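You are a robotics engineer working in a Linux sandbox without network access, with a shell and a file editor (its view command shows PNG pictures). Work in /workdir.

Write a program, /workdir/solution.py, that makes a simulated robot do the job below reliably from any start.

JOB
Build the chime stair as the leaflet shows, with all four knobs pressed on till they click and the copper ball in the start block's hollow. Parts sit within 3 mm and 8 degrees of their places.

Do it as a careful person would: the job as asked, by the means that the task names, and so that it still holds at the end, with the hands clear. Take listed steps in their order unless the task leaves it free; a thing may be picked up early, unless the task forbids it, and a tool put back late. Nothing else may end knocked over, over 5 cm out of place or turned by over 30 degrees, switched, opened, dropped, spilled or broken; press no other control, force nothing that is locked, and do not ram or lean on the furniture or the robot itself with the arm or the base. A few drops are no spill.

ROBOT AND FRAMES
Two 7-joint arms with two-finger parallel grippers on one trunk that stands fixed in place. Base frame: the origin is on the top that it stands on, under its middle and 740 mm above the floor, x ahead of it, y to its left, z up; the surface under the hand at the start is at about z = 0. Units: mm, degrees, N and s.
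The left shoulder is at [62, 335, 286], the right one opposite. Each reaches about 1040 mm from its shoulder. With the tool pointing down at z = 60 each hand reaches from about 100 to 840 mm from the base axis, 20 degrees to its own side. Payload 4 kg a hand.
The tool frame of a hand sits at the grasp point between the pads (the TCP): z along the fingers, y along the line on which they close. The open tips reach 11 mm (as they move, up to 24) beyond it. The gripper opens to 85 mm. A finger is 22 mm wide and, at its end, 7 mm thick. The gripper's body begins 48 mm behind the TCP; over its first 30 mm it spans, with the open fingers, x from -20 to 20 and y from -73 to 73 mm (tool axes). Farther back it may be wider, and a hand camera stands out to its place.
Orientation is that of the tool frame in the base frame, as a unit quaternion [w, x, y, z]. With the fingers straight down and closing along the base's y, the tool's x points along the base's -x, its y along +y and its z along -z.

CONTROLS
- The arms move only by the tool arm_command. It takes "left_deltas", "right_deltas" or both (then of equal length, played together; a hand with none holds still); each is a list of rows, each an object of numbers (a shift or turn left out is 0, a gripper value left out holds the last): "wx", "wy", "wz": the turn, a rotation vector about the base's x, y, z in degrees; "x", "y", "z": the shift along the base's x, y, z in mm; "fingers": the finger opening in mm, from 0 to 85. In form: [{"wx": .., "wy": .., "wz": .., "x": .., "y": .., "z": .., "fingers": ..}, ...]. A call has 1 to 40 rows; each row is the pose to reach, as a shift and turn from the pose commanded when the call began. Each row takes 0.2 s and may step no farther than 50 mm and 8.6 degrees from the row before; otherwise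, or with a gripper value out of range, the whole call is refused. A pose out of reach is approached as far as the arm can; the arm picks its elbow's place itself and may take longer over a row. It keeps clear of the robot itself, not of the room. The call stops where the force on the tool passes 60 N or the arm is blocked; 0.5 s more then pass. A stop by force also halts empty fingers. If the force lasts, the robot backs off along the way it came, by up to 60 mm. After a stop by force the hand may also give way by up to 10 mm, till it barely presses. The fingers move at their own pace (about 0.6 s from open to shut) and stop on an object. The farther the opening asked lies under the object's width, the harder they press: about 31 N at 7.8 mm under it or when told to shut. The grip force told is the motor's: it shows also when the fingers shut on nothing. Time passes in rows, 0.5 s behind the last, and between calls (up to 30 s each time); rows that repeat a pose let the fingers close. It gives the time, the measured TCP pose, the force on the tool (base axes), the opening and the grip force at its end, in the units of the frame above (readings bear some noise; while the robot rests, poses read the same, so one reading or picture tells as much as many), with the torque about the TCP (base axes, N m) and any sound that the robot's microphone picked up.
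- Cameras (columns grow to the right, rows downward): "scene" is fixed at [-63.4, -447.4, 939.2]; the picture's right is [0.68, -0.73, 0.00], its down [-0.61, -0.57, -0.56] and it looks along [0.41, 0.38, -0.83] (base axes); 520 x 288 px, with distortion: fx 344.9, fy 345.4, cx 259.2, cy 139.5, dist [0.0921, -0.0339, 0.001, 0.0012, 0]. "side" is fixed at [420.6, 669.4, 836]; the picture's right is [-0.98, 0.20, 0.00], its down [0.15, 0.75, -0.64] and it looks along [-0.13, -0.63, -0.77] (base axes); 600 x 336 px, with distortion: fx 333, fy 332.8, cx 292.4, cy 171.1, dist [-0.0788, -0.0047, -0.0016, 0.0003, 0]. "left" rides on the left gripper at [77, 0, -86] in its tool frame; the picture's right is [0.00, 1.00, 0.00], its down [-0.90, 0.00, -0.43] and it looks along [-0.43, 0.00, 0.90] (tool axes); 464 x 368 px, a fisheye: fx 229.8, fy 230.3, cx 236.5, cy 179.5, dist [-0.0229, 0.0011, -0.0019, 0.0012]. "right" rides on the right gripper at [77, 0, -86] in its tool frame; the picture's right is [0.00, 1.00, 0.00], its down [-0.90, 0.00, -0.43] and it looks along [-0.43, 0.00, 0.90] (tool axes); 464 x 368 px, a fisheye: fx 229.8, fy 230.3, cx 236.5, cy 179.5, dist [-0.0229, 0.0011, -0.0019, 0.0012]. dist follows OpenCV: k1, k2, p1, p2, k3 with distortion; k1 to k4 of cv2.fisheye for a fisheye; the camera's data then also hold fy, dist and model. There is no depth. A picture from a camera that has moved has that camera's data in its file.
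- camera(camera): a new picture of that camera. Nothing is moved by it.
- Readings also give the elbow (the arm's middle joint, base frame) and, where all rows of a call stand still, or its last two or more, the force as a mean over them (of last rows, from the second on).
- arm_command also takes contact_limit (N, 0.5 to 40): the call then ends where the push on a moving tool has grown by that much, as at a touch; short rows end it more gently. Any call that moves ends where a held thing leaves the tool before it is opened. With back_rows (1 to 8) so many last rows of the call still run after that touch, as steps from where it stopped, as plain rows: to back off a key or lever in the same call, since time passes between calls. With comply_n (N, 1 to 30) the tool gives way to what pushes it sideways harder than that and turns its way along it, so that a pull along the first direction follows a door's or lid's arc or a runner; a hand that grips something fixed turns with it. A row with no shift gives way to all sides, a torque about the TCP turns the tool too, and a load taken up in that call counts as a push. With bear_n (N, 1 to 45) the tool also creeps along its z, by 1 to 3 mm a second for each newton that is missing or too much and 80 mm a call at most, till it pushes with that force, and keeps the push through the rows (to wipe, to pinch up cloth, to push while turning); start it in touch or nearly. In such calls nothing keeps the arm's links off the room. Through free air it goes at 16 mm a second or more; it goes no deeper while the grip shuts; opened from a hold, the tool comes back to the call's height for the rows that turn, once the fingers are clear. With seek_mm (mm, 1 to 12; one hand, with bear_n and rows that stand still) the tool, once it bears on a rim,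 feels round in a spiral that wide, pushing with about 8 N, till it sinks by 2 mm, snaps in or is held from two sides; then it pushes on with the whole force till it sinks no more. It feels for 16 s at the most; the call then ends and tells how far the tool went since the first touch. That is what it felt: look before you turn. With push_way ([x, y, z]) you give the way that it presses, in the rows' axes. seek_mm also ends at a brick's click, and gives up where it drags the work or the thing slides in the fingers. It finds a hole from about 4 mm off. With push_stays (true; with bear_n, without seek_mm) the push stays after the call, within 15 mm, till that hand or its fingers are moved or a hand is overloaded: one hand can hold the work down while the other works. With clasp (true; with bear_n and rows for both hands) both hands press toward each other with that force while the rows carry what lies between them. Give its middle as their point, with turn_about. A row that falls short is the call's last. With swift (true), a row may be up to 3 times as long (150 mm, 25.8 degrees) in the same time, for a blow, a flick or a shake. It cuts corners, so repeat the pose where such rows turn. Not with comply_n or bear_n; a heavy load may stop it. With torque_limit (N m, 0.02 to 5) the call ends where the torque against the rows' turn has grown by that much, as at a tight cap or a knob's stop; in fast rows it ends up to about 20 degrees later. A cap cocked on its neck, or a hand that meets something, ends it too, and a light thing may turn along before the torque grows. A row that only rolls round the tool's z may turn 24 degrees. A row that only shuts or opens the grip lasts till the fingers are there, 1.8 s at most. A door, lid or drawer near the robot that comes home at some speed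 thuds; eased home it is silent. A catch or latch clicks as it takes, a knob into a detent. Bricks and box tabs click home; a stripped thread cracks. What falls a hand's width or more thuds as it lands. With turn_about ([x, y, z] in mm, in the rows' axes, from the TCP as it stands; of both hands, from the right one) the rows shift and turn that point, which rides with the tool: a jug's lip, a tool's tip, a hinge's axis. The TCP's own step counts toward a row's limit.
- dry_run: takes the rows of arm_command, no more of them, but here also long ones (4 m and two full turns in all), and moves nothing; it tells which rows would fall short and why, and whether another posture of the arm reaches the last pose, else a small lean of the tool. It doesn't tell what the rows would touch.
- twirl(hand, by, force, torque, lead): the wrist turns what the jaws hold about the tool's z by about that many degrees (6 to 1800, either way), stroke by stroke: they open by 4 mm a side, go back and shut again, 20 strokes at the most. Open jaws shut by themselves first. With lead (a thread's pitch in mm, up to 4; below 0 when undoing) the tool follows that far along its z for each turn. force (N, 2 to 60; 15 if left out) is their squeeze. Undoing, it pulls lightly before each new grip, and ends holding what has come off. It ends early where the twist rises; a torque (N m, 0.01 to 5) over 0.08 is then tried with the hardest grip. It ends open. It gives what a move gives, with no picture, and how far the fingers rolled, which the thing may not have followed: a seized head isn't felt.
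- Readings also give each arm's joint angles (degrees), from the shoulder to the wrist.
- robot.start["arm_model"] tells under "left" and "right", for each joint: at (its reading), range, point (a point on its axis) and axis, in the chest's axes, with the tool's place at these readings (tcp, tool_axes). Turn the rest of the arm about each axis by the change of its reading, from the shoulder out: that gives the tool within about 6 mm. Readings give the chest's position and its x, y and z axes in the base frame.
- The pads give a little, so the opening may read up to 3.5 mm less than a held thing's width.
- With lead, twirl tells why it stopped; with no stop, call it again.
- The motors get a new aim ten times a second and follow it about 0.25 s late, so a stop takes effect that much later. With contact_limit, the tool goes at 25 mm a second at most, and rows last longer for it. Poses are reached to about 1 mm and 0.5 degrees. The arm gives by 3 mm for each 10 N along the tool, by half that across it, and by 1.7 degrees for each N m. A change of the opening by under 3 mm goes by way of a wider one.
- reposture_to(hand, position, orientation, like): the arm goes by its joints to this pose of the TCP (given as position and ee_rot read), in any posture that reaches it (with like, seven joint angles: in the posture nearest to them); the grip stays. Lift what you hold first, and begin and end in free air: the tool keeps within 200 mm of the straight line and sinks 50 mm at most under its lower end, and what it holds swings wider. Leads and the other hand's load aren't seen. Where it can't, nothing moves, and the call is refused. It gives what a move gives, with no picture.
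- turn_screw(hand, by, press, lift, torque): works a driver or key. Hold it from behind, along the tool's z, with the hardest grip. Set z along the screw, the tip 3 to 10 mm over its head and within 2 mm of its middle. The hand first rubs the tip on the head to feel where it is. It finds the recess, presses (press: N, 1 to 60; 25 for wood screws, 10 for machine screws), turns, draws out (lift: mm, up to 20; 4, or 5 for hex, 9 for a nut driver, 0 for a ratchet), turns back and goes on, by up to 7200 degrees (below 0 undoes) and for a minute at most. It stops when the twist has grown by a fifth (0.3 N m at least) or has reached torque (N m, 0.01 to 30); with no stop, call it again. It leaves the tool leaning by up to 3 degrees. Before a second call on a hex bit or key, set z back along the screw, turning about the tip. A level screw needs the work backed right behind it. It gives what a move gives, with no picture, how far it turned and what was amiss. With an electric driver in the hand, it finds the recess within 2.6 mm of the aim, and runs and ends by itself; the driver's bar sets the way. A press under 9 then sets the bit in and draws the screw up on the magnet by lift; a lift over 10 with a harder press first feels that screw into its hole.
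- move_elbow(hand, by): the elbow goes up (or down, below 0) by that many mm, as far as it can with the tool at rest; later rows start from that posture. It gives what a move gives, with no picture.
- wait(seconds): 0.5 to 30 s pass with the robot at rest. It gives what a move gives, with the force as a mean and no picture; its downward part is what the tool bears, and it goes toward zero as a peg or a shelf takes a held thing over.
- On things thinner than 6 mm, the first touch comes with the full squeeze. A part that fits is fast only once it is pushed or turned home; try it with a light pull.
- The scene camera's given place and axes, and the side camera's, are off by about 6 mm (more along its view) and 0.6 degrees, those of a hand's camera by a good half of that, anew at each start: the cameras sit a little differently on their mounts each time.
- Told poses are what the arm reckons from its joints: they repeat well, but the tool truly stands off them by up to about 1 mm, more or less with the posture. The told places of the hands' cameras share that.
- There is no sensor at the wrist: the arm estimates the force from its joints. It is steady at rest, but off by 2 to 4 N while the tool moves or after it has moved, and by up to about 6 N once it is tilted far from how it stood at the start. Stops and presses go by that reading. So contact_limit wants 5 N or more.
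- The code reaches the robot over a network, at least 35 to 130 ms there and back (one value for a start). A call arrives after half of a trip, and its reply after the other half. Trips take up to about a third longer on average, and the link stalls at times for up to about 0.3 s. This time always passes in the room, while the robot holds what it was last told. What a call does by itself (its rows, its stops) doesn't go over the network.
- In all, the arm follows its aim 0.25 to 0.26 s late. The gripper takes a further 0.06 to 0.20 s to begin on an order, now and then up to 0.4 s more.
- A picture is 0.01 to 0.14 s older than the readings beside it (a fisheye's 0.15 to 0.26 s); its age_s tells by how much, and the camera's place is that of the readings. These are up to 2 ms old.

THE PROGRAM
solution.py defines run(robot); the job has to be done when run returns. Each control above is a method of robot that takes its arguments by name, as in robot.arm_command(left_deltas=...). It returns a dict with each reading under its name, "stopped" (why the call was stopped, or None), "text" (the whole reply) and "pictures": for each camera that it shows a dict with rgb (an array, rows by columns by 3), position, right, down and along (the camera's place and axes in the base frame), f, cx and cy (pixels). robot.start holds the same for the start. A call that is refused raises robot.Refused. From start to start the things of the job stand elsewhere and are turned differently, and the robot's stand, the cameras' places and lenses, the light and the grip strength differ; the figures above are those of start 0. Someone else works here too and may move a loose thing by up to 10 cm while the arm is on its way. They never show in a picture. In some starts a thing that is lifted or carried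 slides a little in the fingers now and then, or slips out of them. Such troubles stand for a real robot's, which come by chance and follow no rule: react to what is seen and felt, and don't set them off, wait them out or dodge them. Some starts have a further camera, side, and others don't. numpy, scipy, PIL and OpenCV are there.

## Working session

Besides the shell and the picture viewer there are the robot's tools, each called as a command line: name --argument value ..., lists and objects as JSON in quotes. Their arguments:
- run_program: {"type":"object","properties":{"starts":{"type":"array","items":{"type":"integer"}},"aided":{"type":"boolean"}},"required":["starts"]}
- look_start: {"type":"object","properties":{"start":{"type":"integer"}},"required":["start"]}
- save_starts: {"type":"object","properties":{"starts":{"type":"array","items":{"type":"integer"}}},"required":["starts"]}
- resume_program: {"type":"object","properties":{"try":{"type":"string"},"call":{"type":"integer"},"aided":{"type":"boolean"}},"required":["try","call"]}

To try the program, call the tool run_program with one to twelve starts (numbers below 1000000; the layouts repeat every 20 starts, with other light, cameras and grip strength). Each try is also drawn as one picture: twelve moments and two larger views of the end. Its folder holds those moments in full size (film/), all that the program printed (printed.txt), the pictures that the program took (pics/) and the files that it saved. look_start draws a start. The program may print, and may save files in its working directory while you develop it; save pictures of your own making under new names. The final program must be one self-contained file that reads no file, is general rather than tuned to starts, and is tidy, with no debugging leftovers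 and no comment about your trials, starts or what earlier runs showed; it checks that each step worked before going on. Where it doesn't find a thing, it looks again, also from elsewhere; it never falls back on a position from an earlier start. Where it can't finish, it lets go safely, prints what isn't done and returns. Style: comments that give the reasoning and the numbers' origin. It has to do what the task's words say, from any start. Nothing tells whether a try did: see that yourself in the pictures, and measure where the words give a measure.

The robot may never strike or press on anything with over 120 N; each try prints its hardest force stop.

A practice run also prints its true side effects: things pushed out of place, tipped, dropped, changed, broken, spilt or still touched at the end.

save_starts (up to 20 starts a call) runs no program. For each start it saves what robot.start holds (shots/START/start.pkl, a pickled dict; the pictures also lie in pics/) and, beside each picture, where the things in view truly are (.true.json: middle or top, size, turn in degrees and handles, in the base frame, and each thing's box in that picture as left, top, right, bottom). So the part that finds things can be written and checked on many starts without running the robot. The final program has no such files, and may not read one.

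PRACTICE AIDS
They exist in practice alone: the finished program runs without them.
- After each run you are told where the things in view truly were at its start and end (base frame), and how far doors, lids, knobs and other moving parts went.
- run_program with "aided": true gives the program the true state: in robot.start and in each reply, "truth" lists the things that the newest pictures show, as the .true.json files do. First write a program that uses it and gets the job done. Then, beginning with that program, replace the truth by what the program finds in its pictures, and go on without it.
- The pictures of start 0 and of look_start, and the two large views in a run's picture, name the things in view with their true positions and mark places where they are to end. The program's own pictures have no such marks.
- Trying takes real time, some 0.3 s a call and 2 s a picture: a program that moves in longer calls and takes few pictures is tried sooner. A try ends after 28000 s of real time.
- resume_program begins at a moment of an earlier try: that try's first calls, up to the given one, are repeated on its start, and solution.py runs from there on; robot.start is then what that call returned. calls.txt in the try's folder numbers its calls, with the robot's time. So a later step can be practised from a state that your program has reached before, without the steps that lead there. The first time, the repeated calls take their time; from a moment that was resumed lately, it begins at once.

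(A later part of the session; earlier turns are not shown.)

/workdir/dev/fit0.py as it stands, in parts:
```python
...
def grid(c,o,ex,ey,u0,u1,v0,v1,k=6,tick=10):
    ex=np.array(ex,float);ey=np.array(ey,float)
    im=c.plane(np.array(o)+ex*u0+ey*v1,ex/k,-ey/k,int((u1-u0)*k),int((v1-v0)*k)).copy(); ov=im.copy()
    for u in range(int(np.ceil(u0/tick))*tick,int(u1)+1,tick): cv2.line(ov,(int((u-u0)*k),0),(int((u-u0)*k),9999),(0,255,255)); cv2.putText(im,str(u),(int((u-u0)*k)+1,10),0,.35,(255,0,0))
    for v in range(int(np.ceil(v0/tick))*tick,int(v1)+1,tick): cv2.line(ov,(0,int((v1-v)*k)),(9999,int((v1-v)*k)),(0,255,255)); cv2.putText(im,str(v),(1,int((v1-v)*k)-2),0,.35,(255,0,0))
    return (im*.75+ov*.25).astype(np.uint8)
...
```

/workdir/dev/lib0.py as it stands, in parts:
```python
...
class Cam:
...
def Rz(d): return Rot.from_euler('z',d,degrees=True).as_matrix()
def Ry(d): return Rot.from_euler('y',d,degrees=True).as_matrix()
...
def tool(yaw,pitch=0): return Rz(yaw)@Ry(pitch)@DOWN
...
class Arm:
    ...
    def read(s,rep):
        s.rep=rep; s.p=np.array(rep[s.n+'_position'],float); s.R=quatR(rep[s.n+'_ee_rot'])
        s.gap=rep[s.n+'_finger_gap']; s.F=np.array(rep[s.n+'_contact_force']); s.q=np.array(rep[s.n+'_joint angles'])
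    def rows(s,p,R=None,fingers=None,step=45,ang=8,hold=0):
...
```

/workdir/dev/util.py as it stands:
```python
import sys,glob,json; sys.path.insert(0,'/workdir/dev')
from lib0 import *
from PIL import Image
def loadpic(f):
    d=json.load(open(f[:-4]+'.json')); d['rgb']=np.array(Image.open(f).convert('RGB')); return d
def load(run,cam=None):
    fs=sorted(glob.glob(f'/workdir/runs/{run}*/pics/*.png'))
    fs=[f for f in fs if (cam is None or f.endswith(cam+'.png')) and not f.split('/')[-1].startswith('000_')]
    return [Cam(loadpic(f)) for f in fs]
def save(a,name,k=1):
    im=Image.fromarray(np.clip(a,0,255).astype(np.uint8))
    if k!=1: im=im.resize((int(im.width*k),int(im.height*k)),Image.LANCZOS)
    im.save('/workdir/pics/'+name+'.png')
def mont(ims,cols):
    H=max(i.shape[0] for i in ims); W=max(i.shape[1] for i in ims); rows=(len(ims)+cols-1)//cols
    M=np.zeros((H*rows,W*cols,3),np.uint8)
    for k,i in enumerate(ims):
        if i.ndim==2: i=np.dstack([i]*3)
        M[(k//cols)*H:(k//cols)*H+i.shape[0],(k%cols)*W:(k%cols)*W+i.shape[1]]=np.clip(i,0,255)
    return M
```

View /workdir/pics/a.png

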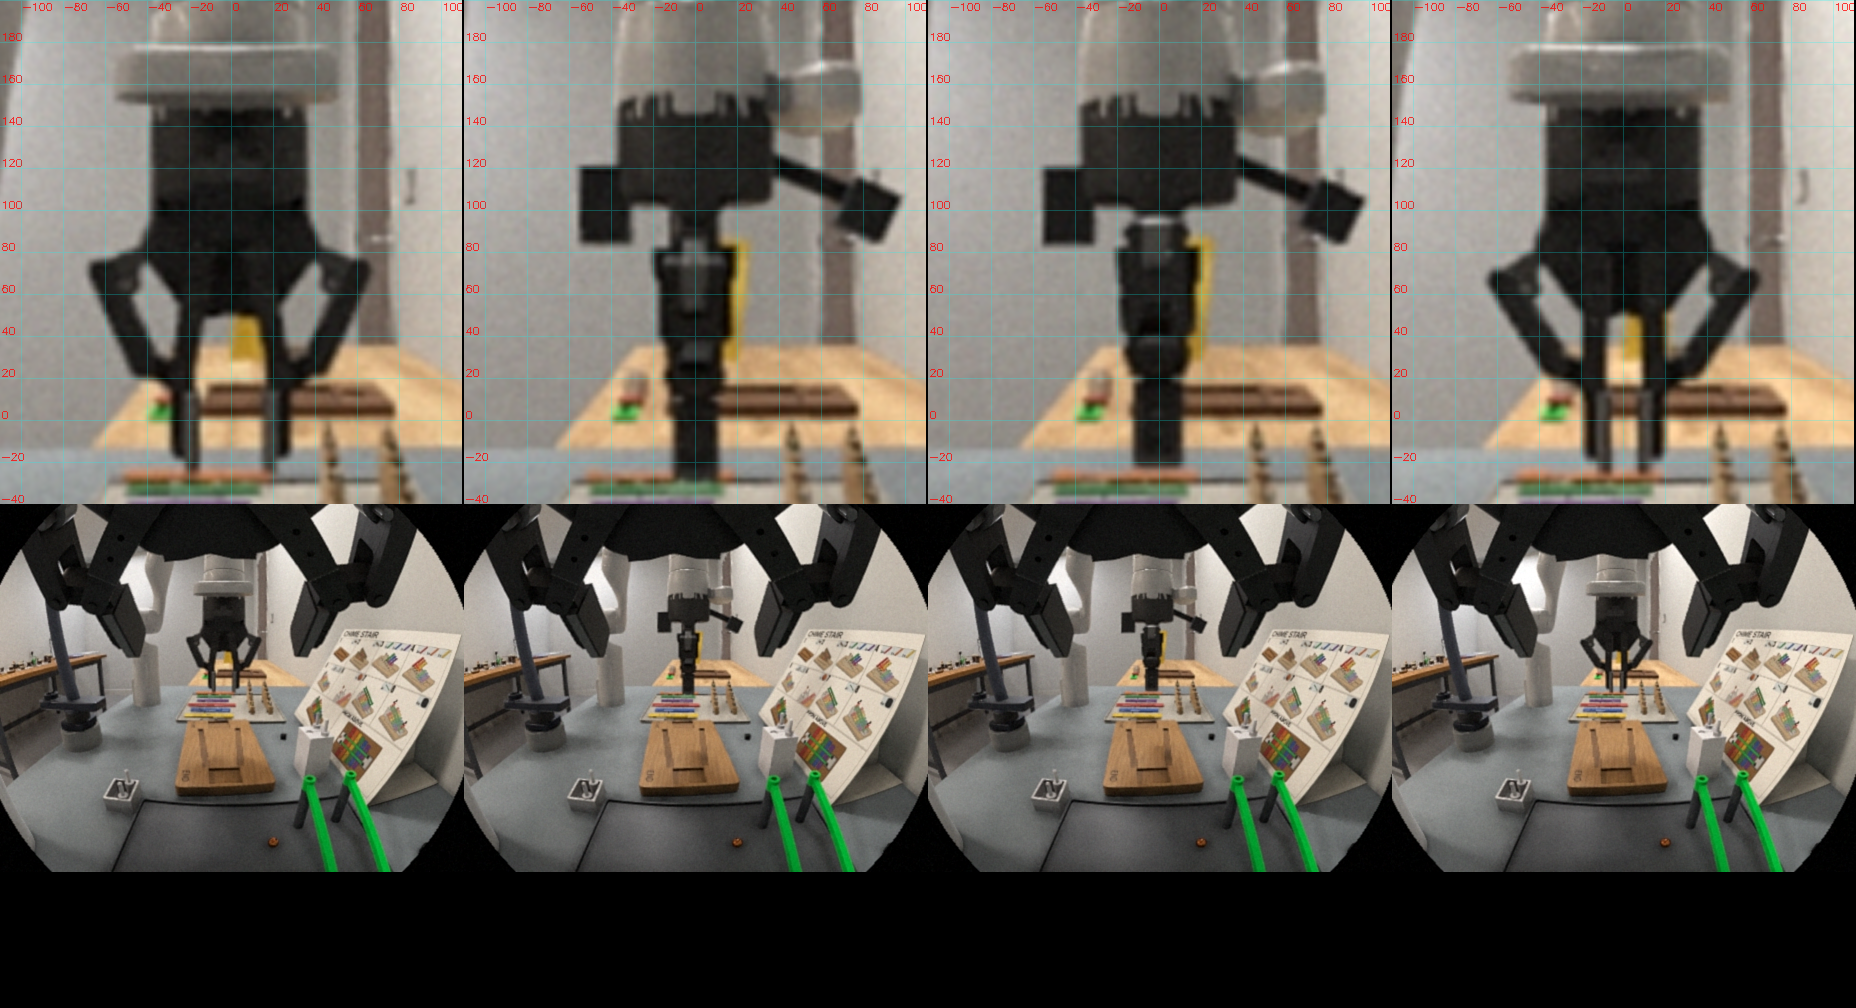

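```bash
cd /workdir
python3 - <<'E'
import pickle,numpy as np
for s in range(20):
    d=pickle.load(open(f'shots/{s}/start.pkl','rb'))
    print(s,*[f"{np.round(d[h+'_position']).astype(int)} {np.round(d[h+'_ee_rot'],1)[1:3]} {np.round(d[h+'_joint angles']).astype(int)} e{np.round(d[h+'_elbow'][1]).astype(int)}" for h in('left','right')],d['pictures']['left']['f'],d['pictures']['left']['cx'],d['pictures']['left']['cy'],d['pictures']['right']['f'])
E
```

```text
0 [541  52 316] [-0.  1.] [ 21  36 -20  55  12  90 143] e247 [ 445 -312  284] [-0.  1.] [-49  40 -91  96  41  86 135] e-539 229.8 236.5 179.5 229.8
1 [453  80 312] [0. 1.] [ 18  24 -22  78   9  80 140] e284 [ 501 -444  333] [-0.  1.] [  24   28   64   79  -25   88 -142] e-257 229.8 236.5 179.5 229.8
2 [365  91 332] [0. 1.] [ 24  12 -17  89   3  80 138] e301 [ 535 -392  244] [0. 1.] [  25   32   54   86  -27   75 -149] e-240 229.8 236.5 179.5 229.8
3 [540  62 317] [-0.  1.] [ 15  37 -31  56  18  90 140] e270 [ 443 -386  269] [0. 1.] [  30   16   50  100  -13   70 -157] e-275 229.8 236.5 179.5 229.8
4 [376 -10 264] [0. 1.] [ 53  23   8  85  -4  72 136] e201 [ 422 -403  294] [-0.  1.] [  49   26   88  100  -27   80 -136] e-193 229.8 236.5 179.5 229.8
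5 [451  90 261] [-0.  1.] [ 12  25 -29  86  12  72 137] e298 [ 502 -422  243] [-0.  1.] [  20   27   49   91  -21   71 -148] e-268 229.8 236.5 179.5 229.8
6 [543  12 299] [0. 1.] [ 26  40 -17  52  11  90 141] e217 [ 430 -434  259] [-0.  1.] [  39   28   80  102  -29   75 -132] e-211 229.8 236.5 179.5 229.8
7 [373 -52 246] [-0.  1.] [ 40  29 -17  81   8  72 122] e204 [ 438 -466  244] [-0.  1.] [  11   19   42  100  -14   66 -146] e-309 229.8 236.5 179.5 229.8
8 [541  52 318] [-0.  1.] [ 20  37 -21  55  12  90 142] e249 [ 468 -277  327] [0. 1.] [-39  33 -79  85  32  89 141] e-480 229.8 236.5 179.5 229.8
9 [408 212 349] [-0.  1.] [-37  27 -85  89  27  89 132] e450 [ 494 -228  297] [0. 1.] [-25  33 -66  83  30  83 140] e-434 229.8 236.5 179.5 229.8
10 [199 651 346] [0. 1.] [ -47    5   22   94   -2   81 -111] e363 [459 -26 244] [0. 1.] [ 32  29  -8  79   4  72 140] e-225 229.8 236.5 179.5 229.8
11 [547 483 269] [0. 1.] [  11   35   52   76  -27   82 -140] e290 [455 -66 280] [-0.  1.] [ 19  26 -23  80  10  76 138] e-277 229.8 236.5 179.5 229.8
12 [437 142 270] [-0.  1.] [  4  21 -32  92  11  71 143] e328 [ 465 -282  305] [0. 1.] [-41  36 -83  89  36  87 137] e-499 229.8 236.5 179.5 229.8
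13 [536  89 270] [0. 1.] [ 12  35 -28  68  16  80 142] e287 [ 355 -292  342] [-0.  1.] [112 -32  67 103  30  91 132] e-531 229.8 236.5 179.5 229.8
14 [540 -58 312] [-0.  1.] [ 40  47   4  34  -3  99 142] e137 [ 485 -576  256] [0. 1.] [ -12   28   30   82  -14   74 -137] e-377 229.8 236.5 179.5 229.8
15 [438 140 306] [0. 1.] [ -4  22 -44  86  15  78 139] e347 [ 417 -195  326] [0. 1.] [-18  16 -49  91  12  79 147] e-370 229.8 236.5 179.5 229.8
16 [368  82 330] [-0.  1.] [ 22  13 -21  88   5  80 136] e301 [ 493 -229  299] [0. 1.] [-26  33 -66  83  30  83 140] e-435 229.8 236.5 179.5 229.8
17 [540  63 290] [0. 1.] [ 17  36 -24  61  14  85 142] e262 [ 475 -495  315] [0. 1.] [  10   23   49   83  -17   82 -142] e-307 229.8 236.5 179.5 229.8
18 [447 109 293] [0. 1.] [  8  23 -32  84  12  76 139] e313 [ 373 -269  351] [0. 1.] [118 -30  72  99  29  91 132] e-507 229.8 236.5 179.5 229.8
19 [537  82 327] [-0.  1.] [ 15  34 -26  58  14  90 143] e275 [ 414 -353  341] [0. 1.] [115 -38  75  95  37  95 140] e-557 229.8 236.5 179.5 229.8
```

```bash
cd /workdir/dev; cat > kin0.py <<'E'
from util import *
def fk(m,q):
    T=np.eye(4); pts=[]
    for a,p,ax,qq in zip(m['at'],m['point'],m['axis'],q):
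        pts.append(T[:3,:3]@np.array(p)+T[:3,3])
        R=Rot.from_rotvec(np.array(ax)/np.linalg.norm(ax)*(qq-a),degrees=True).as_matrix(); S=np.eye(4); S[:3,:3]=R; S[:3,3]=np.array(p)-R@p; T=T@S
    o=np.array([0,0,286]); return T[:3,:3]@m['tcp']+T[:3,3]+o, T[:3,:3]@np.array(m['tool_axes']).T, np.array(pts)+o
def like(side,p,R):
    s=1 if side=='left' else -1
    S=np.array([60,330*s,286.]); W=np.array(p)-310*R[:,2]-S
    az=math.atan2(W[1],W[0]); h=math.hypot(W[0],W[1]); D=math.hypot(h,W[2]); a,b=421,314.5
    j4=math.acos(np.clip((D*D-a*a-b*b)/(2*a*b),-1,1)); j2=math.atan2(h,W[2])-math.atan2(b*math.sin(j4),a+b*math.cos(j4))
    M=(Rz(math.degrees(az))@Ry(math.degrees(j2+j4))).T@R
    j5,j6,j7=Rot.from_matrix(M).as_euler('ZYZ',degrees=True)
    w=lambda a:(a+180)%360-180
    return np.array([-s*math.degrees(az),math.degrees(j2),0,math.degrees(j4),w(s*j5),j6,w(s*j7+180)*1])
E
python3 - <<'E'
from kin0 import *
np.set_printoptions(suppress=True,precision=1,linewidth=200)
d=pickle.load(open('../shots/0/start.pkl','rb'))
for h,s in (('left',1),('right',-1)):
    m=d['arm_model'][h]
    for p,R in (([300,100*s,50],tool(70*s,20)),([150,400*s,30],tool(100*s,-25))):
        q=like(h,p,R)
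        for sg in (1,-1):
            q2=q.copy(); q2[4]*=sg; pp,RR,_=fk(m,q2); print(h,sg,q2,pp-p,Rot.from_matrix(RR@R.T).as_rotvec(degrees=True))
for s in range(20):
    d=pickle.load(open(f'../shots/{s}/start.pkl','rb')); out=[]
    for h,sg in (('left',1),('right',-1)):
        m=d['arm_model'][h]; q0=np.array(d[h+'_joint angles']); q1=like(h,[380,330*sg,270],tool(90*sg))
        P=[fk(m,q0+(q1-q0)*t) for t in np.linspace(0,1,21)]; T=np.array([p[0] for p in P]); E=np.array([p[2][3] for p in P])
        out.append(f'x<{T[:,0].max():.0f} y {T[:,1].min():.0f}..{T[:,1].max():.0f} z>{T[:,2].min():.0f} |ey|<{np.abs(E[:,1]).max():.0f}')
    print(s,*out,sep=' | ')
E
```

```text
left 1 [ 25.3  31.7   0.  132.8 -56.9  24.  138.9] [-0.4 -0.9  0.6] [ 0.  0. -0.]
left -1 [ 25.3  31.7   0.  132.8  56.9  24.  138.9] [ 89.  190.    0.4] [  27.6  -13.  -109.7]
left 1 [ 27.6  49.5   0.  168.3 136.5  29.1 -90.7] [-0.5 -0.8  0.6] [ 0.  0. -0.]
left -1 [  27.6   49.5    0.   168.3 -136.5   29.1  -90.7] [ -96.4 -184.5    0.5] [-47.3  24.8 -68.7]
right 1 [ 25.3  31.7   0.  132.8 -56.9  24.  138.9] [-0.5  0.9  0.6] [0. 0. 0.]
right -1 [ 25.3  31.7   0.  132.8  56.9  24.  138.9] [  89.1 -190.     0.4] [-27.6 -13.  109.7]
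right 1 [ 27.6  49.5   0.  168.3 136.5  29.1 -90.7] [-0.6  0.9  0.7] [-0. -0.  0.]
right -1 [  27.6   49.5    0.   168.3 -136.5   29.1  -90.7] [-96.5 184.5   0.5] [47.3 24.8 68.7]
0 | x<541 y 51..329 z>270 |ey|<335 | x<445 y -329..-306 z>233 |ey|<539
1 | x<454 y 79..329 z>270 |ey|<335 | x<501 y -444..-329 z>270 |ey|<335
2 | x<396 y 91..329 z>270 |ey|<335 | x<535 y -392..-329 z>242 |ey|<335
3 | x<540 y 61..329 z>270 |ey|<335 | x<442 y -386..-329 z>262 |ey|<335
4 | x<421 y -11..329 z>264 |ey|<335 | x<422 y -402..-329 z>249 |ey|<335
5 | x<451 y 91..329 z>261 |ey|<335 | x<502 y -422..-329 z>242 |ey|<335
6 | x<543 y 12..329 z>270 |ey|<335 | x<430 y -434..-329 z>234 |ey|<335
7 | x<429 y -52..329 z>247 |ey|<335 | x<438 y -466..-329 z>244 |ey|<335
8 | x<541 y 52..329 z>270 |ey|<335 | x<467 y -329..-276 z>264 |ey|<480
9 | x<408 y 212..329 z>268 |ey|<450 | x<494 y -329..-229 z>263 |ey|<434
10 | x<382 y 329..651 z>270 |ey|<363 | x<465 y -329..-26 z>245 |ey|<335
11 | x<547 y 329..483 z>263 |ey|<335 | x<456 y -329..-66 z>270 |ey|<335
12 | x<437 y 142..329 z>268 |ey|<335 | x<465 y -329..-281 z>252 |ey|<499
13 | x<536 y 89..329 z>270 |ey|<335 | x<380 y -329..-292 z>270 |ey|<531
14 | x<553 y -58..329 z>270 |ey|<335 | x<484 y -577..-329 z>256 |ey|<377
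15 | x<438 y 139..329 z>270 |ey|<347 | x<417 y -329..-195 z>270 |ey|<370
16 | x<399 y 81..329 z>270 |ey|<335 | x<493 y -329..-229 z>264 |ey|<435
17 | x<540 y 62..329 z>270 |ey|<335 | x<475 y -495..-329 z>270 |ey|<335
18 | x<447 y 109..329 z>270 |ey|<335 | x<380 y -329..-269 z>270 |ey|<508
19 | x<538 y 82..329 z>270 |ey|<335 | x<413 y -359..-324 z>270 |ey|<557
```

```bash
cd /workdir/dev; python3 - <<'E'
from fit0 import *
ims=[]
for s in (0,4,5,8,9,10,11,17,18,16):
    d=pickle.load(open(f'../shots/{s}/start.pkl','rb'))
    best=None
    for k in ('scene','side'):
        c=Cam(d['pictures'][k]); dist=np.linalg.norm(c.pos-[400,-300,0])
        if best is None or dist<best[0]: best=(dist,c)
    im=grid(best[1],[0,0,0],[0,-1,0],[1,0,0],-750,900,-100,850,.37,100); cv2.putText(im,str(s),(280,40),0,1,(255,0,0),2); ims.append(im)
save(mont(ims,3),'a')
E
```

```text
(no output)
```

View /workdir/pics/a.png

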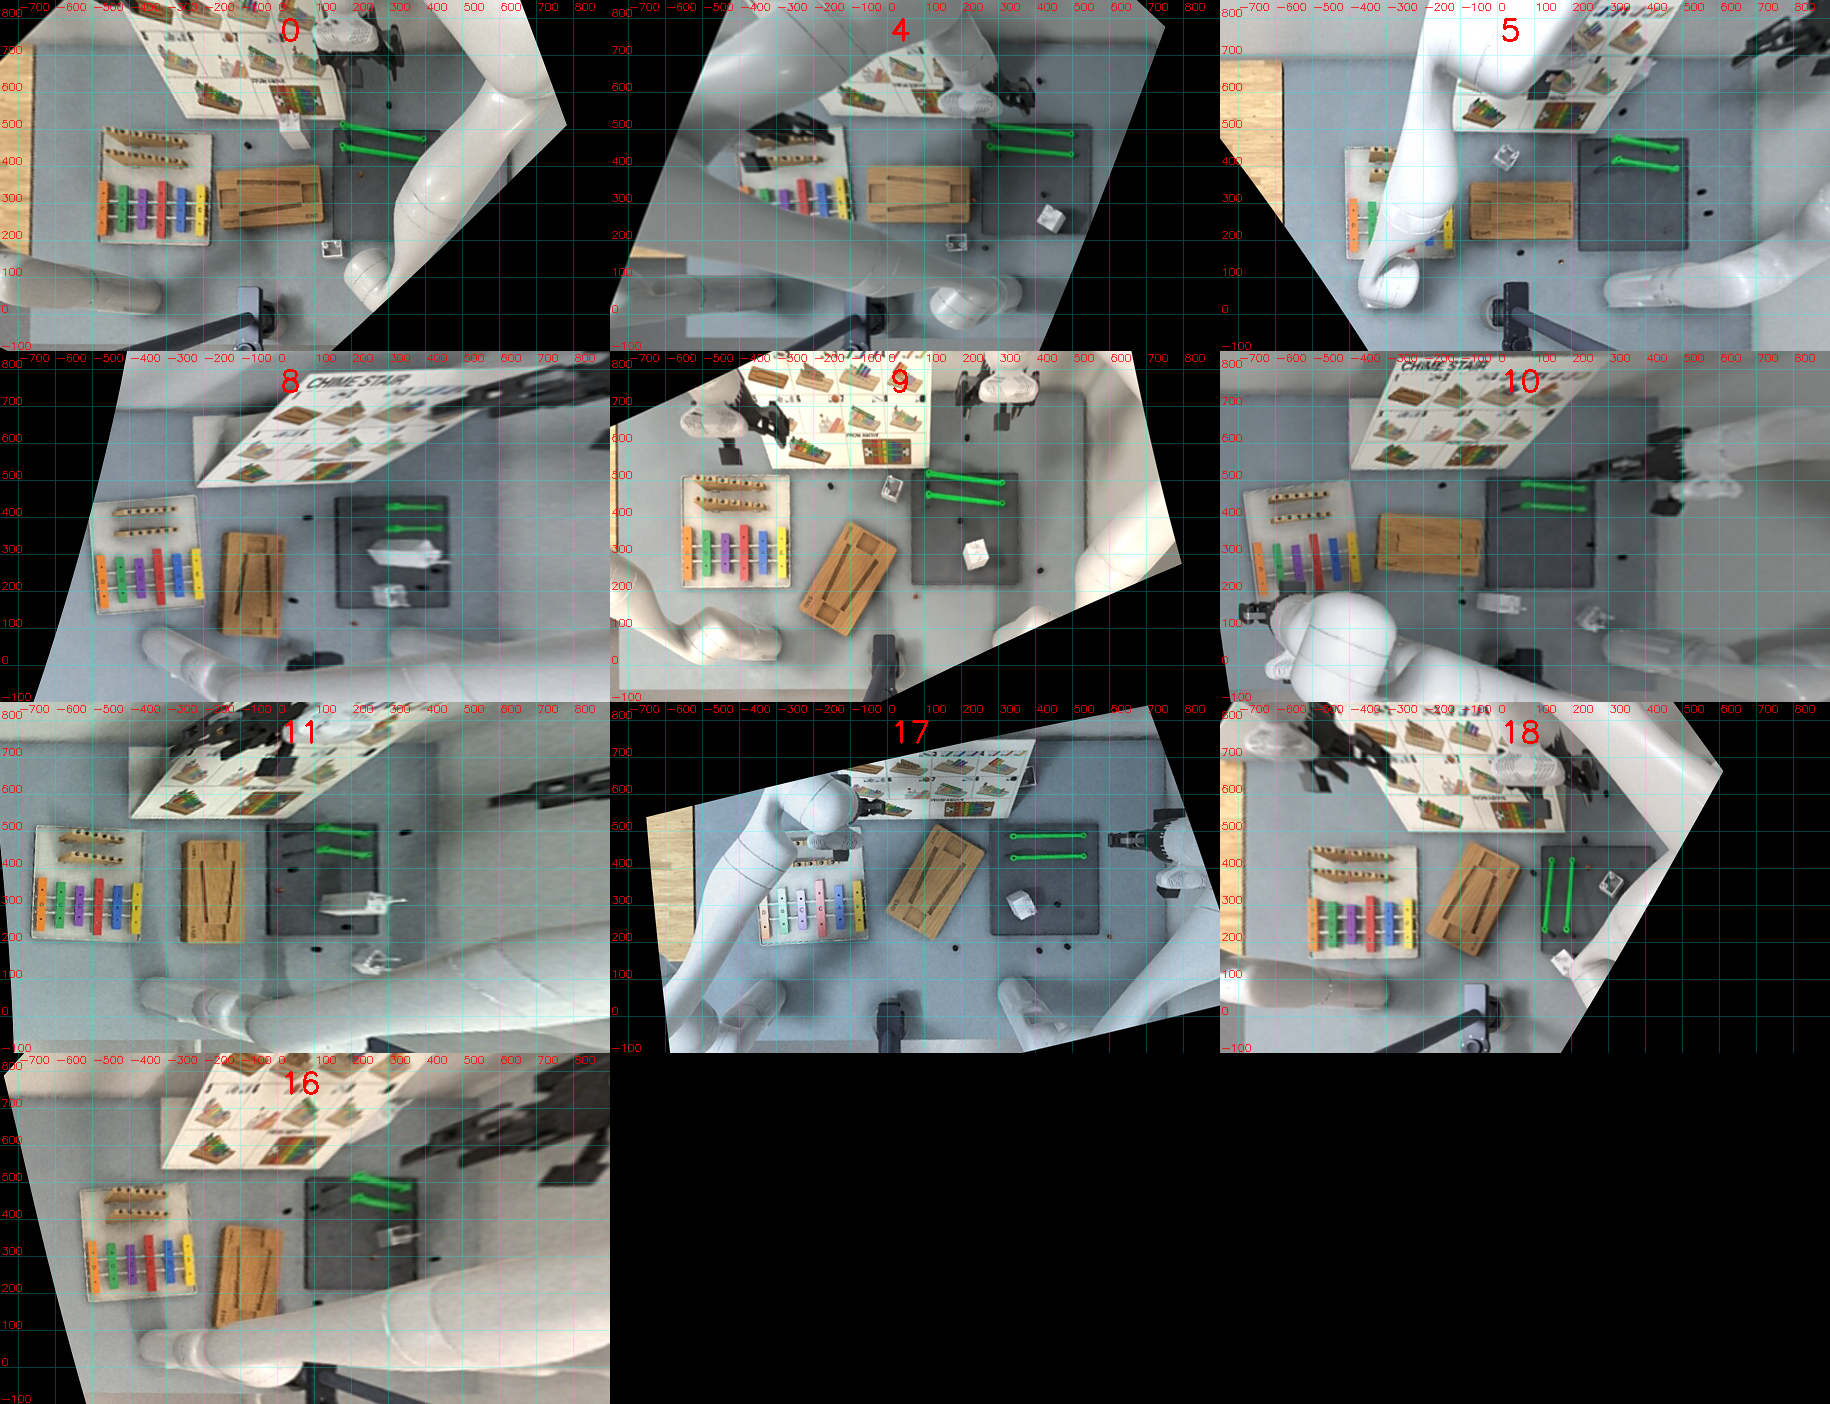

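```bash
cd /workdir
cat dev/lib0.py > solution.py && cat >> solution.py <<'E'
import time, json
def quat(R):
    q=Rot.from_matrix(R).as_quat(); return [float(q[3]),float(q[0]),float(q[1]),float(q[2])]
def like(side,p,R):
    s=1 if side=='left' else -1
    S=np.array([60,330*s,286.]); W=np.array(p)-310*R[:,2]-S
    az=math.atan2(W[1],W[0]); h=math.hypot(W[0],W[1]); D=math.hypot(h,W[2]); a,b=421,314.5
    j4=math.acos(np.clip((D*D-a*a-b*b)/(2*a*b),-1,1)); j2=math.atan2(h,W[2])-math.atan2(b*math.sin(j4),a+b*math.cos(j4))
    M=(Rz(math.degrees(az))@Ry(math.degrees(j2+j4))).T@R
    j5,j6,j7=Rot.from_matrix(M).as_euler('ZYZ',degrees=True)
    w=lambda a:(a+180)%360-180
    return [-s*math.degrees(az),math.degrees(j2),0,math.degrees(j4),w(s*j5),j6,w(s*j7+180)]
class A2(Arm):
    def log(s,what,rep,t):
        s.read(rep); e=Rot.from_matrix(s.R@s.cR.T).as_rotvec(degrees=True)
        print(s.n[0],what,'err',np.round(s.p-s.cp,1),'q',np.round(s.q).astype(int),'elbow',np.round(rep[s.n+'_elbow']),'t',rep['time_s'],'real',round(time.time()-t,1),rep['stopped'] or '',file=LOG)
    def post(s,p,R):
        t=time.time(); q=like(s.n,p,R)
        rep=s.r.reposture_to(hand=s.n,position=[float(v) for v in p],orientation=quat(R),like=[float(v) for v in q]); s.cp=np.array(p,float); s.cR=R; s.log('post',rep,t)
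    def to(s,p,R=None,fingers=None,step=45,hold=1,**kw):
        t=time.time(); R=s.cR if R is None else R; s.p,s.R=s.cp,s.cR
        rep=s.r.arm_command(**{s.n+'_deltas':s.rows(p,R,fingers,step,8.4,hold)},**kw); s.cp=np.array(p,float); s.cR=R; s.log('to %s'%np.round(p,1),rep,t); return rep
    def up(s):
        t=time.time(); s.log('elbow',s.r.move_elbow(hand=s.n,by=100),t)
    def pic(s,c=None):
        r=s.r.camera(camera=c or s.n)
        for t in r['truth'] if isinstance(r['truth'],list) else r['truth']['things']: TR[(t['name'],tuple(t['centre']))]=t
TR={}
def run(robot):
    global LOG
    LOG=open('log.txt','w'); np.set_printoptions(suppress=True,linewidth=200); t0=time.time()
    L=A2(robot,'left'); R=A2(robot,'right')
    L.post([370,230,260],tool(90)); R.post([370,-230,260],tool(-90))
    L.pic(); R.pic()
    tr=robot.start['truth']; tr=tr if isinstance(tr,list) else tr['things']
    b=[t for t in tr if 'base' in t['name']][0]['centre']; f=[t['centre'][1] for t in tr if 'fence' in t['name']]; y0=np.mean(f)+310 if abs(f[0]-f[1])<9 else 50
    R.to([330,min(y0-420,-250),260]);R.pic()
    for A,s in ((L,1),(R,-1)):
        az=math.degrees(math.atan2(b[1]-330*s,b[0]-60))
        for k,j7 in enumerate((120,40,-40,-120)):
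            A.to([b[0],b[1],160],tool(az+s*(180-j7))); A.pic()
        A.up()
        A.to(A.cp+[0,0,60],tool(az+s*180))
        if s>0: A.to([370,y0+400,260],tool(90)); A.pic(); A.to([370,max(y0+300,420),260]); A.up()
        else: A.to([420,y0-250,260],tool(-90)); A.pic()
    json.dump(list(TR.values()),open('truth.json','w')); LOG.close(); print('real',time.time()-t0,t0)
E
```

```text
(no output)
```

run_program --starts '[1,2,3,4]' --aided true

```text
start 1: the program ran to its end; ended at 57 s after 32 calls; force stops 0; side effects: none; picture: runs/005_start1/film.png
truly, at the start (base frame, mm): chime stair base middle [326.0, -7.0, 11.0], turned -91.0 degrees; stepped stringer middle [411.0, 315.0, 42.0], turned -92.0 degrees; stepped stringer middle [465.0, 314.0, 42.0], turned -92.0 degrees; start block middle [332.0, -405.0, 57.0], turned 12.0 degrees; end box middle [163.0, -326.0, 25.0], turned 138.0 degrees; red chime bar middle [288.0, 294.0, 16.0], turned -92.0 degrees; orange chime bar middle [292.0, 443.0, 16.0], turned -92.0 degrees; yellow chime bar middle [286.0, 194.0, 16.0], turned -92.0 degrees; green chime bar middle [291.0, 393.0, 16.0], turned -92.0 degrees; blue chime bar middle [287.0, 244.0, 16.0], turned -92.0 degrees; purple chime bar middle [290.0, 343.0, 16.0], turned -92.0 degrees; copper ball middle [339.0, -190.0, 10.0], turned -85.0 degrees; sloping fence middle [427.0, -310.0, 46.0], turned -90.0 degrees; sloping fence middle [481.0, -310.0, 46.0], turned -90.0 degrees; push-on knob middle [523.0, -274.0, 7.0], turned 166.0 degrees; push-on knob middle [430.0, -10.0, 7.0], turned 165.0 degrees
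truly, at the end (base frame, mm): chime stair base middle [326.0, -7.0, 11.0], turned -91.0 degrees; stepped stringer middle [411.0, 315.0, 42.0], turned -92.0 degrees; stepped stringer middle [465.0, 314.0, 42.0], turned -92.0 degrees; start block middle [332.0, -405.0, 57.0], turned 12.0 degrees; end box middle [163.0, -326.0, 25.0], turned 138.0 degrees; red chime bar middle [288.0, 294.0, 16.0], turned -92.0 degrees; orange chime bar middle [292.0, 443.0, 16.0], turned -92.0 degrees; yellow chime bar middle [286.0, 194.0, 16.0], turned -92.0 degrees; green chime bar middle [291.0, 393.0, 16.0], turned -92.0 degrees; blue chime bar middle [287.0, 244.0, 16.0], turned -92.0 degrees; purple chime bar middle [290.0, 343.0, 16.0], turned -92.0 degrees; copper ball middle [339.0, -190.0, 10.0], turned -85.0 degrees; sloping fence middle [427.0, -310.0, 46.0], turned -90.0 degrees; sloping fence middle [481.0, -310.0, 46.0], turned -90.0 degrees; push-on knob middle [523.0, -274.0, 7.0], turned 166.0 degrees; push-on knob middle [430.0, -10.0, 7.0], turned 165.0 degrees
real 86.54201817512512 1798041660.0899932

start 2: the program ran to its end; ended at 58 s after 32 calls; force stops 0; side effects: none; picture: runs/005_start2/film.png
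truly, at the start (base frame, mm): chime stair base middle [241.0, 13.0, 11.0], turned -179.0 degrees; stepped stringer middle [409.0, 282.0, 42.0], turned -88.0 degrees; stepped stringer middle [463.0, 285.0, 42.0], turned -88.0 degrees; start block middle [330.0, -304.0, 57.0], turned 87.0 degrees; end box middle [179.0, -347.0, 25.0], turned 71.0 degrees; red chime bar middle [288.0, 253.0, 16.0], turned -88.0 degrees; orange chime bar middle [282.0, 402.0, 16.0], turned -88.0 degrees; yellow chime bar middle [292.0, 153.0, 16.0], turned -88.0 degrees; green chime bar middle [284.0, 352.0, 16.0], turned -88.0 degrees; blue chime bar middle [290.0, 203.0, 16.0], turned -88.0 degrees; purple chime bar middle [286.0, 302.0, 16.0], turned -88.0 degrees; copper ball middle [353.0, -399.0, 10.0], turned 82.0 degrees; sloping fence middle [427.0, -310.0, 46.0], turned -90.0 degrees; sloping fence middle [481.0, -310.0, 46.0], turned -90.0 degrees; push-on knob middle [226.0, -257.0, 11.0], turned -13.0 degrees; push-on knob middle [302.0, -362.0, 11.0], turned -130.0 degrees
truly, at the end (base frame, mm): chime stair base middle [241.0, 13.0, 11.0], turned -179.0 degrees; stepped stringer middle [409.0, 282.0, 42.0], turned -88.0 degrees; stepped stringer middle [463.0, 285.0, 42.0], turned -88.0 degrees; start block middle [330.0, -304.0, 57.0], turned 87.0 degrees; end box middle [179.0, -347.0, 25.0], turned 71.0 degrees; red chime bar middle [288.0, 253.0, 16.0], turned -88.0 degrees; orange chime bar middle [282.0, 402.0, 16.0], turned -88.0 degrees; yellow chime bar middle [292.0, 153.0, 16.0], turned -88.0 degrees; green chime bar middle [284.0, 352.0, 16.0], turned -88.0 degrees; blue chime bar middle [290.0, 203.0, 16.0], turned -88.0 degrees; purple chime bar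 middle [286.0, 302.0, 16.0], turned -88.0 degrees; sloping fence middle [427.0, -310.0, 46.0], turned -90.0 degrees; sloping fence middle [481.0, -310.0, 46.0], turned -90.0 degrees; push-on knob middle [226.0, -257.0, 11.0], turned -13.0 degrees; push-on knob middle [456.0, -21.0, 7.0], turned -152.0 degrees; push-on knob middle [194.0, -164.0, 7.0], turned 168.0 degrees
real 89.45854091644287 1798041660.0097353

start 3: the program ran to its end; ended at 60 s after 32 calls; force stops 0; side effects: none; picture: runs/005_start3/film.png
truly, at the start (base frame, mm): chime stair base middle [238.0, 30.0, 11.0], turned 178.0 degrees; stepped stringer middle [401.0, 309.0, 42.0], turned -85.0 degrees; stepped stringer middle [455.0, 314.0, 42.0], turned -85.0 degrees; start block middle [460.0, -18.0, 53.0], turned -97.0 degrees; end box middle [274.0, -496.0, 25.0], turned -130.0 degrees; red chime bar middle [282.0, 274.0, 16.0], turned -85.0 degrees; orange chime bar middle [269.0, 424.0, 16.0], turned -85.0 degrees; yellow chime bar middle [290.0, 174.0, 16.0], turned -85.0 degrees; green chime bar middle [273.0, 374.0, 16.0], turned -85.0 degrees; blue chime bar middle [286.0, 224.0, 16.0], turned -85.0 degrees; purple chime bar middle [278.0, 324.0, 16.0], turned -85.0 degrees; copper ball middle [340.0, -378.0, 10.0], turned -80.0 degrees; sloping fence middle [427.0, -310.0, 46.0], turned -90.0 degrees; sloping fence middle [481.0, -310.0, 46.0], turned -90.0 degrees; push-on knob middle [421.0, 82.0, 7.0], turned -6.0 degrees; push-on knob middle [175.0, -360.0, 7.0], turned 82.0 degrees
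truly, at the end (base frame, mm): chime stair base middle [238.0, 30.0, 11.0], turned 178.0 degrees; stepped stringer middle [401.0, 309.0, 42.0], turned -85.0 degrees; stepped stringer middle [455.0, 314.0, 42.0], turned -85.0 degrees; start block middle [460.0, -18.0, 53.0], turned -97.0 degrees; end box middle [274.0, -496.0, 25.0], turned -130.0 degrees; red chime bar middle [282.0, 274.0, 16.0], turned -85.0 degrees; orange chime bar middle [269.0, 424.0, 16.0], turned -85.0 degrees; yellow chime bar middle [290.0, 174.0, 16.0], turned -85.0 degrees; green chime bar middle [273.0, 374.0, 16.0], turned -85.0 degrees; blue chime bar middle [286.0, 224.0, 16.0], turned -85.0 degrees; purple chime bar middle [278.0, 324.0, 16.0], turned -85.0 degrees; sloping fence middle [427.0, -310.0, 46.0], turned -90.0 degrees; sloping fence middle [481.0, -310.0, 46.0], turned -90.0 degrees; push-on knob middle [421.0, 82.0, 7.0], turned -6.0 degrees; push-on knob middle [175.0, -360.0, 7.0], turned 82.0 degrees; push-on knob middle [177.0, -228.0, 7.0], turned -172.0 degrees
real 90.02132415771484 1798041658.444635

start 4: the program ran to its end; ended at 59 s after 32 calls; force stops 0; side effects: none; picture: runs/005_start4/film.png
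truly, at the start (base frame, mm): chime stair base middle [320.0, -105.0, 11.0], turned -90.0 degrees; stepped stringer middle [403.0, 237.0, 42.0], turned -83.0 degrees; stepped stringer middle [456.0, 244.0, 42.0], turned -83.0 degrees; start block middle [251.0, -461.0, 57.0], turned 59.0 degrees; end box middle [193.0, -209.0, 25.0], turned 3.0 degrees; red chime bar middle [285.0, 198.0, 16.0], turned -83.0 degrees; orange chime bar middle [267.0, 347.0, 16.0], turned -83.0 degrees; yellow chime bar middle [297.0, 99.0, 16.0], turned -83.0 degrees; green chime bar middle [273.0, 297.0, 16.0], turned -83.0 degrees; blue chime bar middle [291.0, 148.0, 16.0], turned -83.0 degrees; purple chime bar middle [279.0, 247.0, 16.0], turned -83.0 degrees; copper ball middle [307.0, -246.0, 6.0], turned 14.0 degrees; sloping fence middle [427.0, -410.0, 46.0], turned -90.0 degrees; sloping fence middle [481.0, -410.0, 46.0], turned -90.0 degrees; push-on knob middle [322.0, -433.0, 11.0], turned 40.0 degrees; push-on knob middle [629.0, -420.0, 7.0], turned 97.0 degrees
truly, at the end (base frame, mm): chime stair base middle [320.0, -105.0, 11.0], turned -90.0 degrees; stepped stringer middle [403.0, 237.0, 42.0], turned -83.0 degrees; stepped stringer middle [456.0, 244.0, 42.0], turned -83.0 degrees; start block middle [251.0, -461.0, 57.0], turned 59.0 degrees; end box middle [193.0, -209.0, 25.0], turned 3.0 degrees; red chime bar middle [285.0, 198.0, 16.0], turned -83.0 degrees; orange chime bar middle [267.0, 347.0, 16.0], turned -83.0 degrees; yellow chime bar middle [297.0, 99.0, 16.0], turned -83.0 degrees; green chime bar middle [273.0, 297.0, 16.0], turned -83.0 degrees; blue chime bar middle [291.0, 148.0, 16.0], turned -83.0 degrees; purple chime bar middle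 [279.0, 247.0, 16.0], turned -83.0 degrees; copper ball middle [307.0, -246.0, 6.0], turned 14.0 degrees; sloping fence middle [427.0, -410.0, 46.0], turned -90.0 degrees; sloping fence middle [481.0, -410.0, 46.0], turned -90.0 degrees; push-on knob middle [322.0, -433.0, 11.0], turned 40.0 degrees; push-on knob middle [629.0, -420.0, 7.0], turned 97.0 degrees
real 90.03425645828247 1798041660.609716
```

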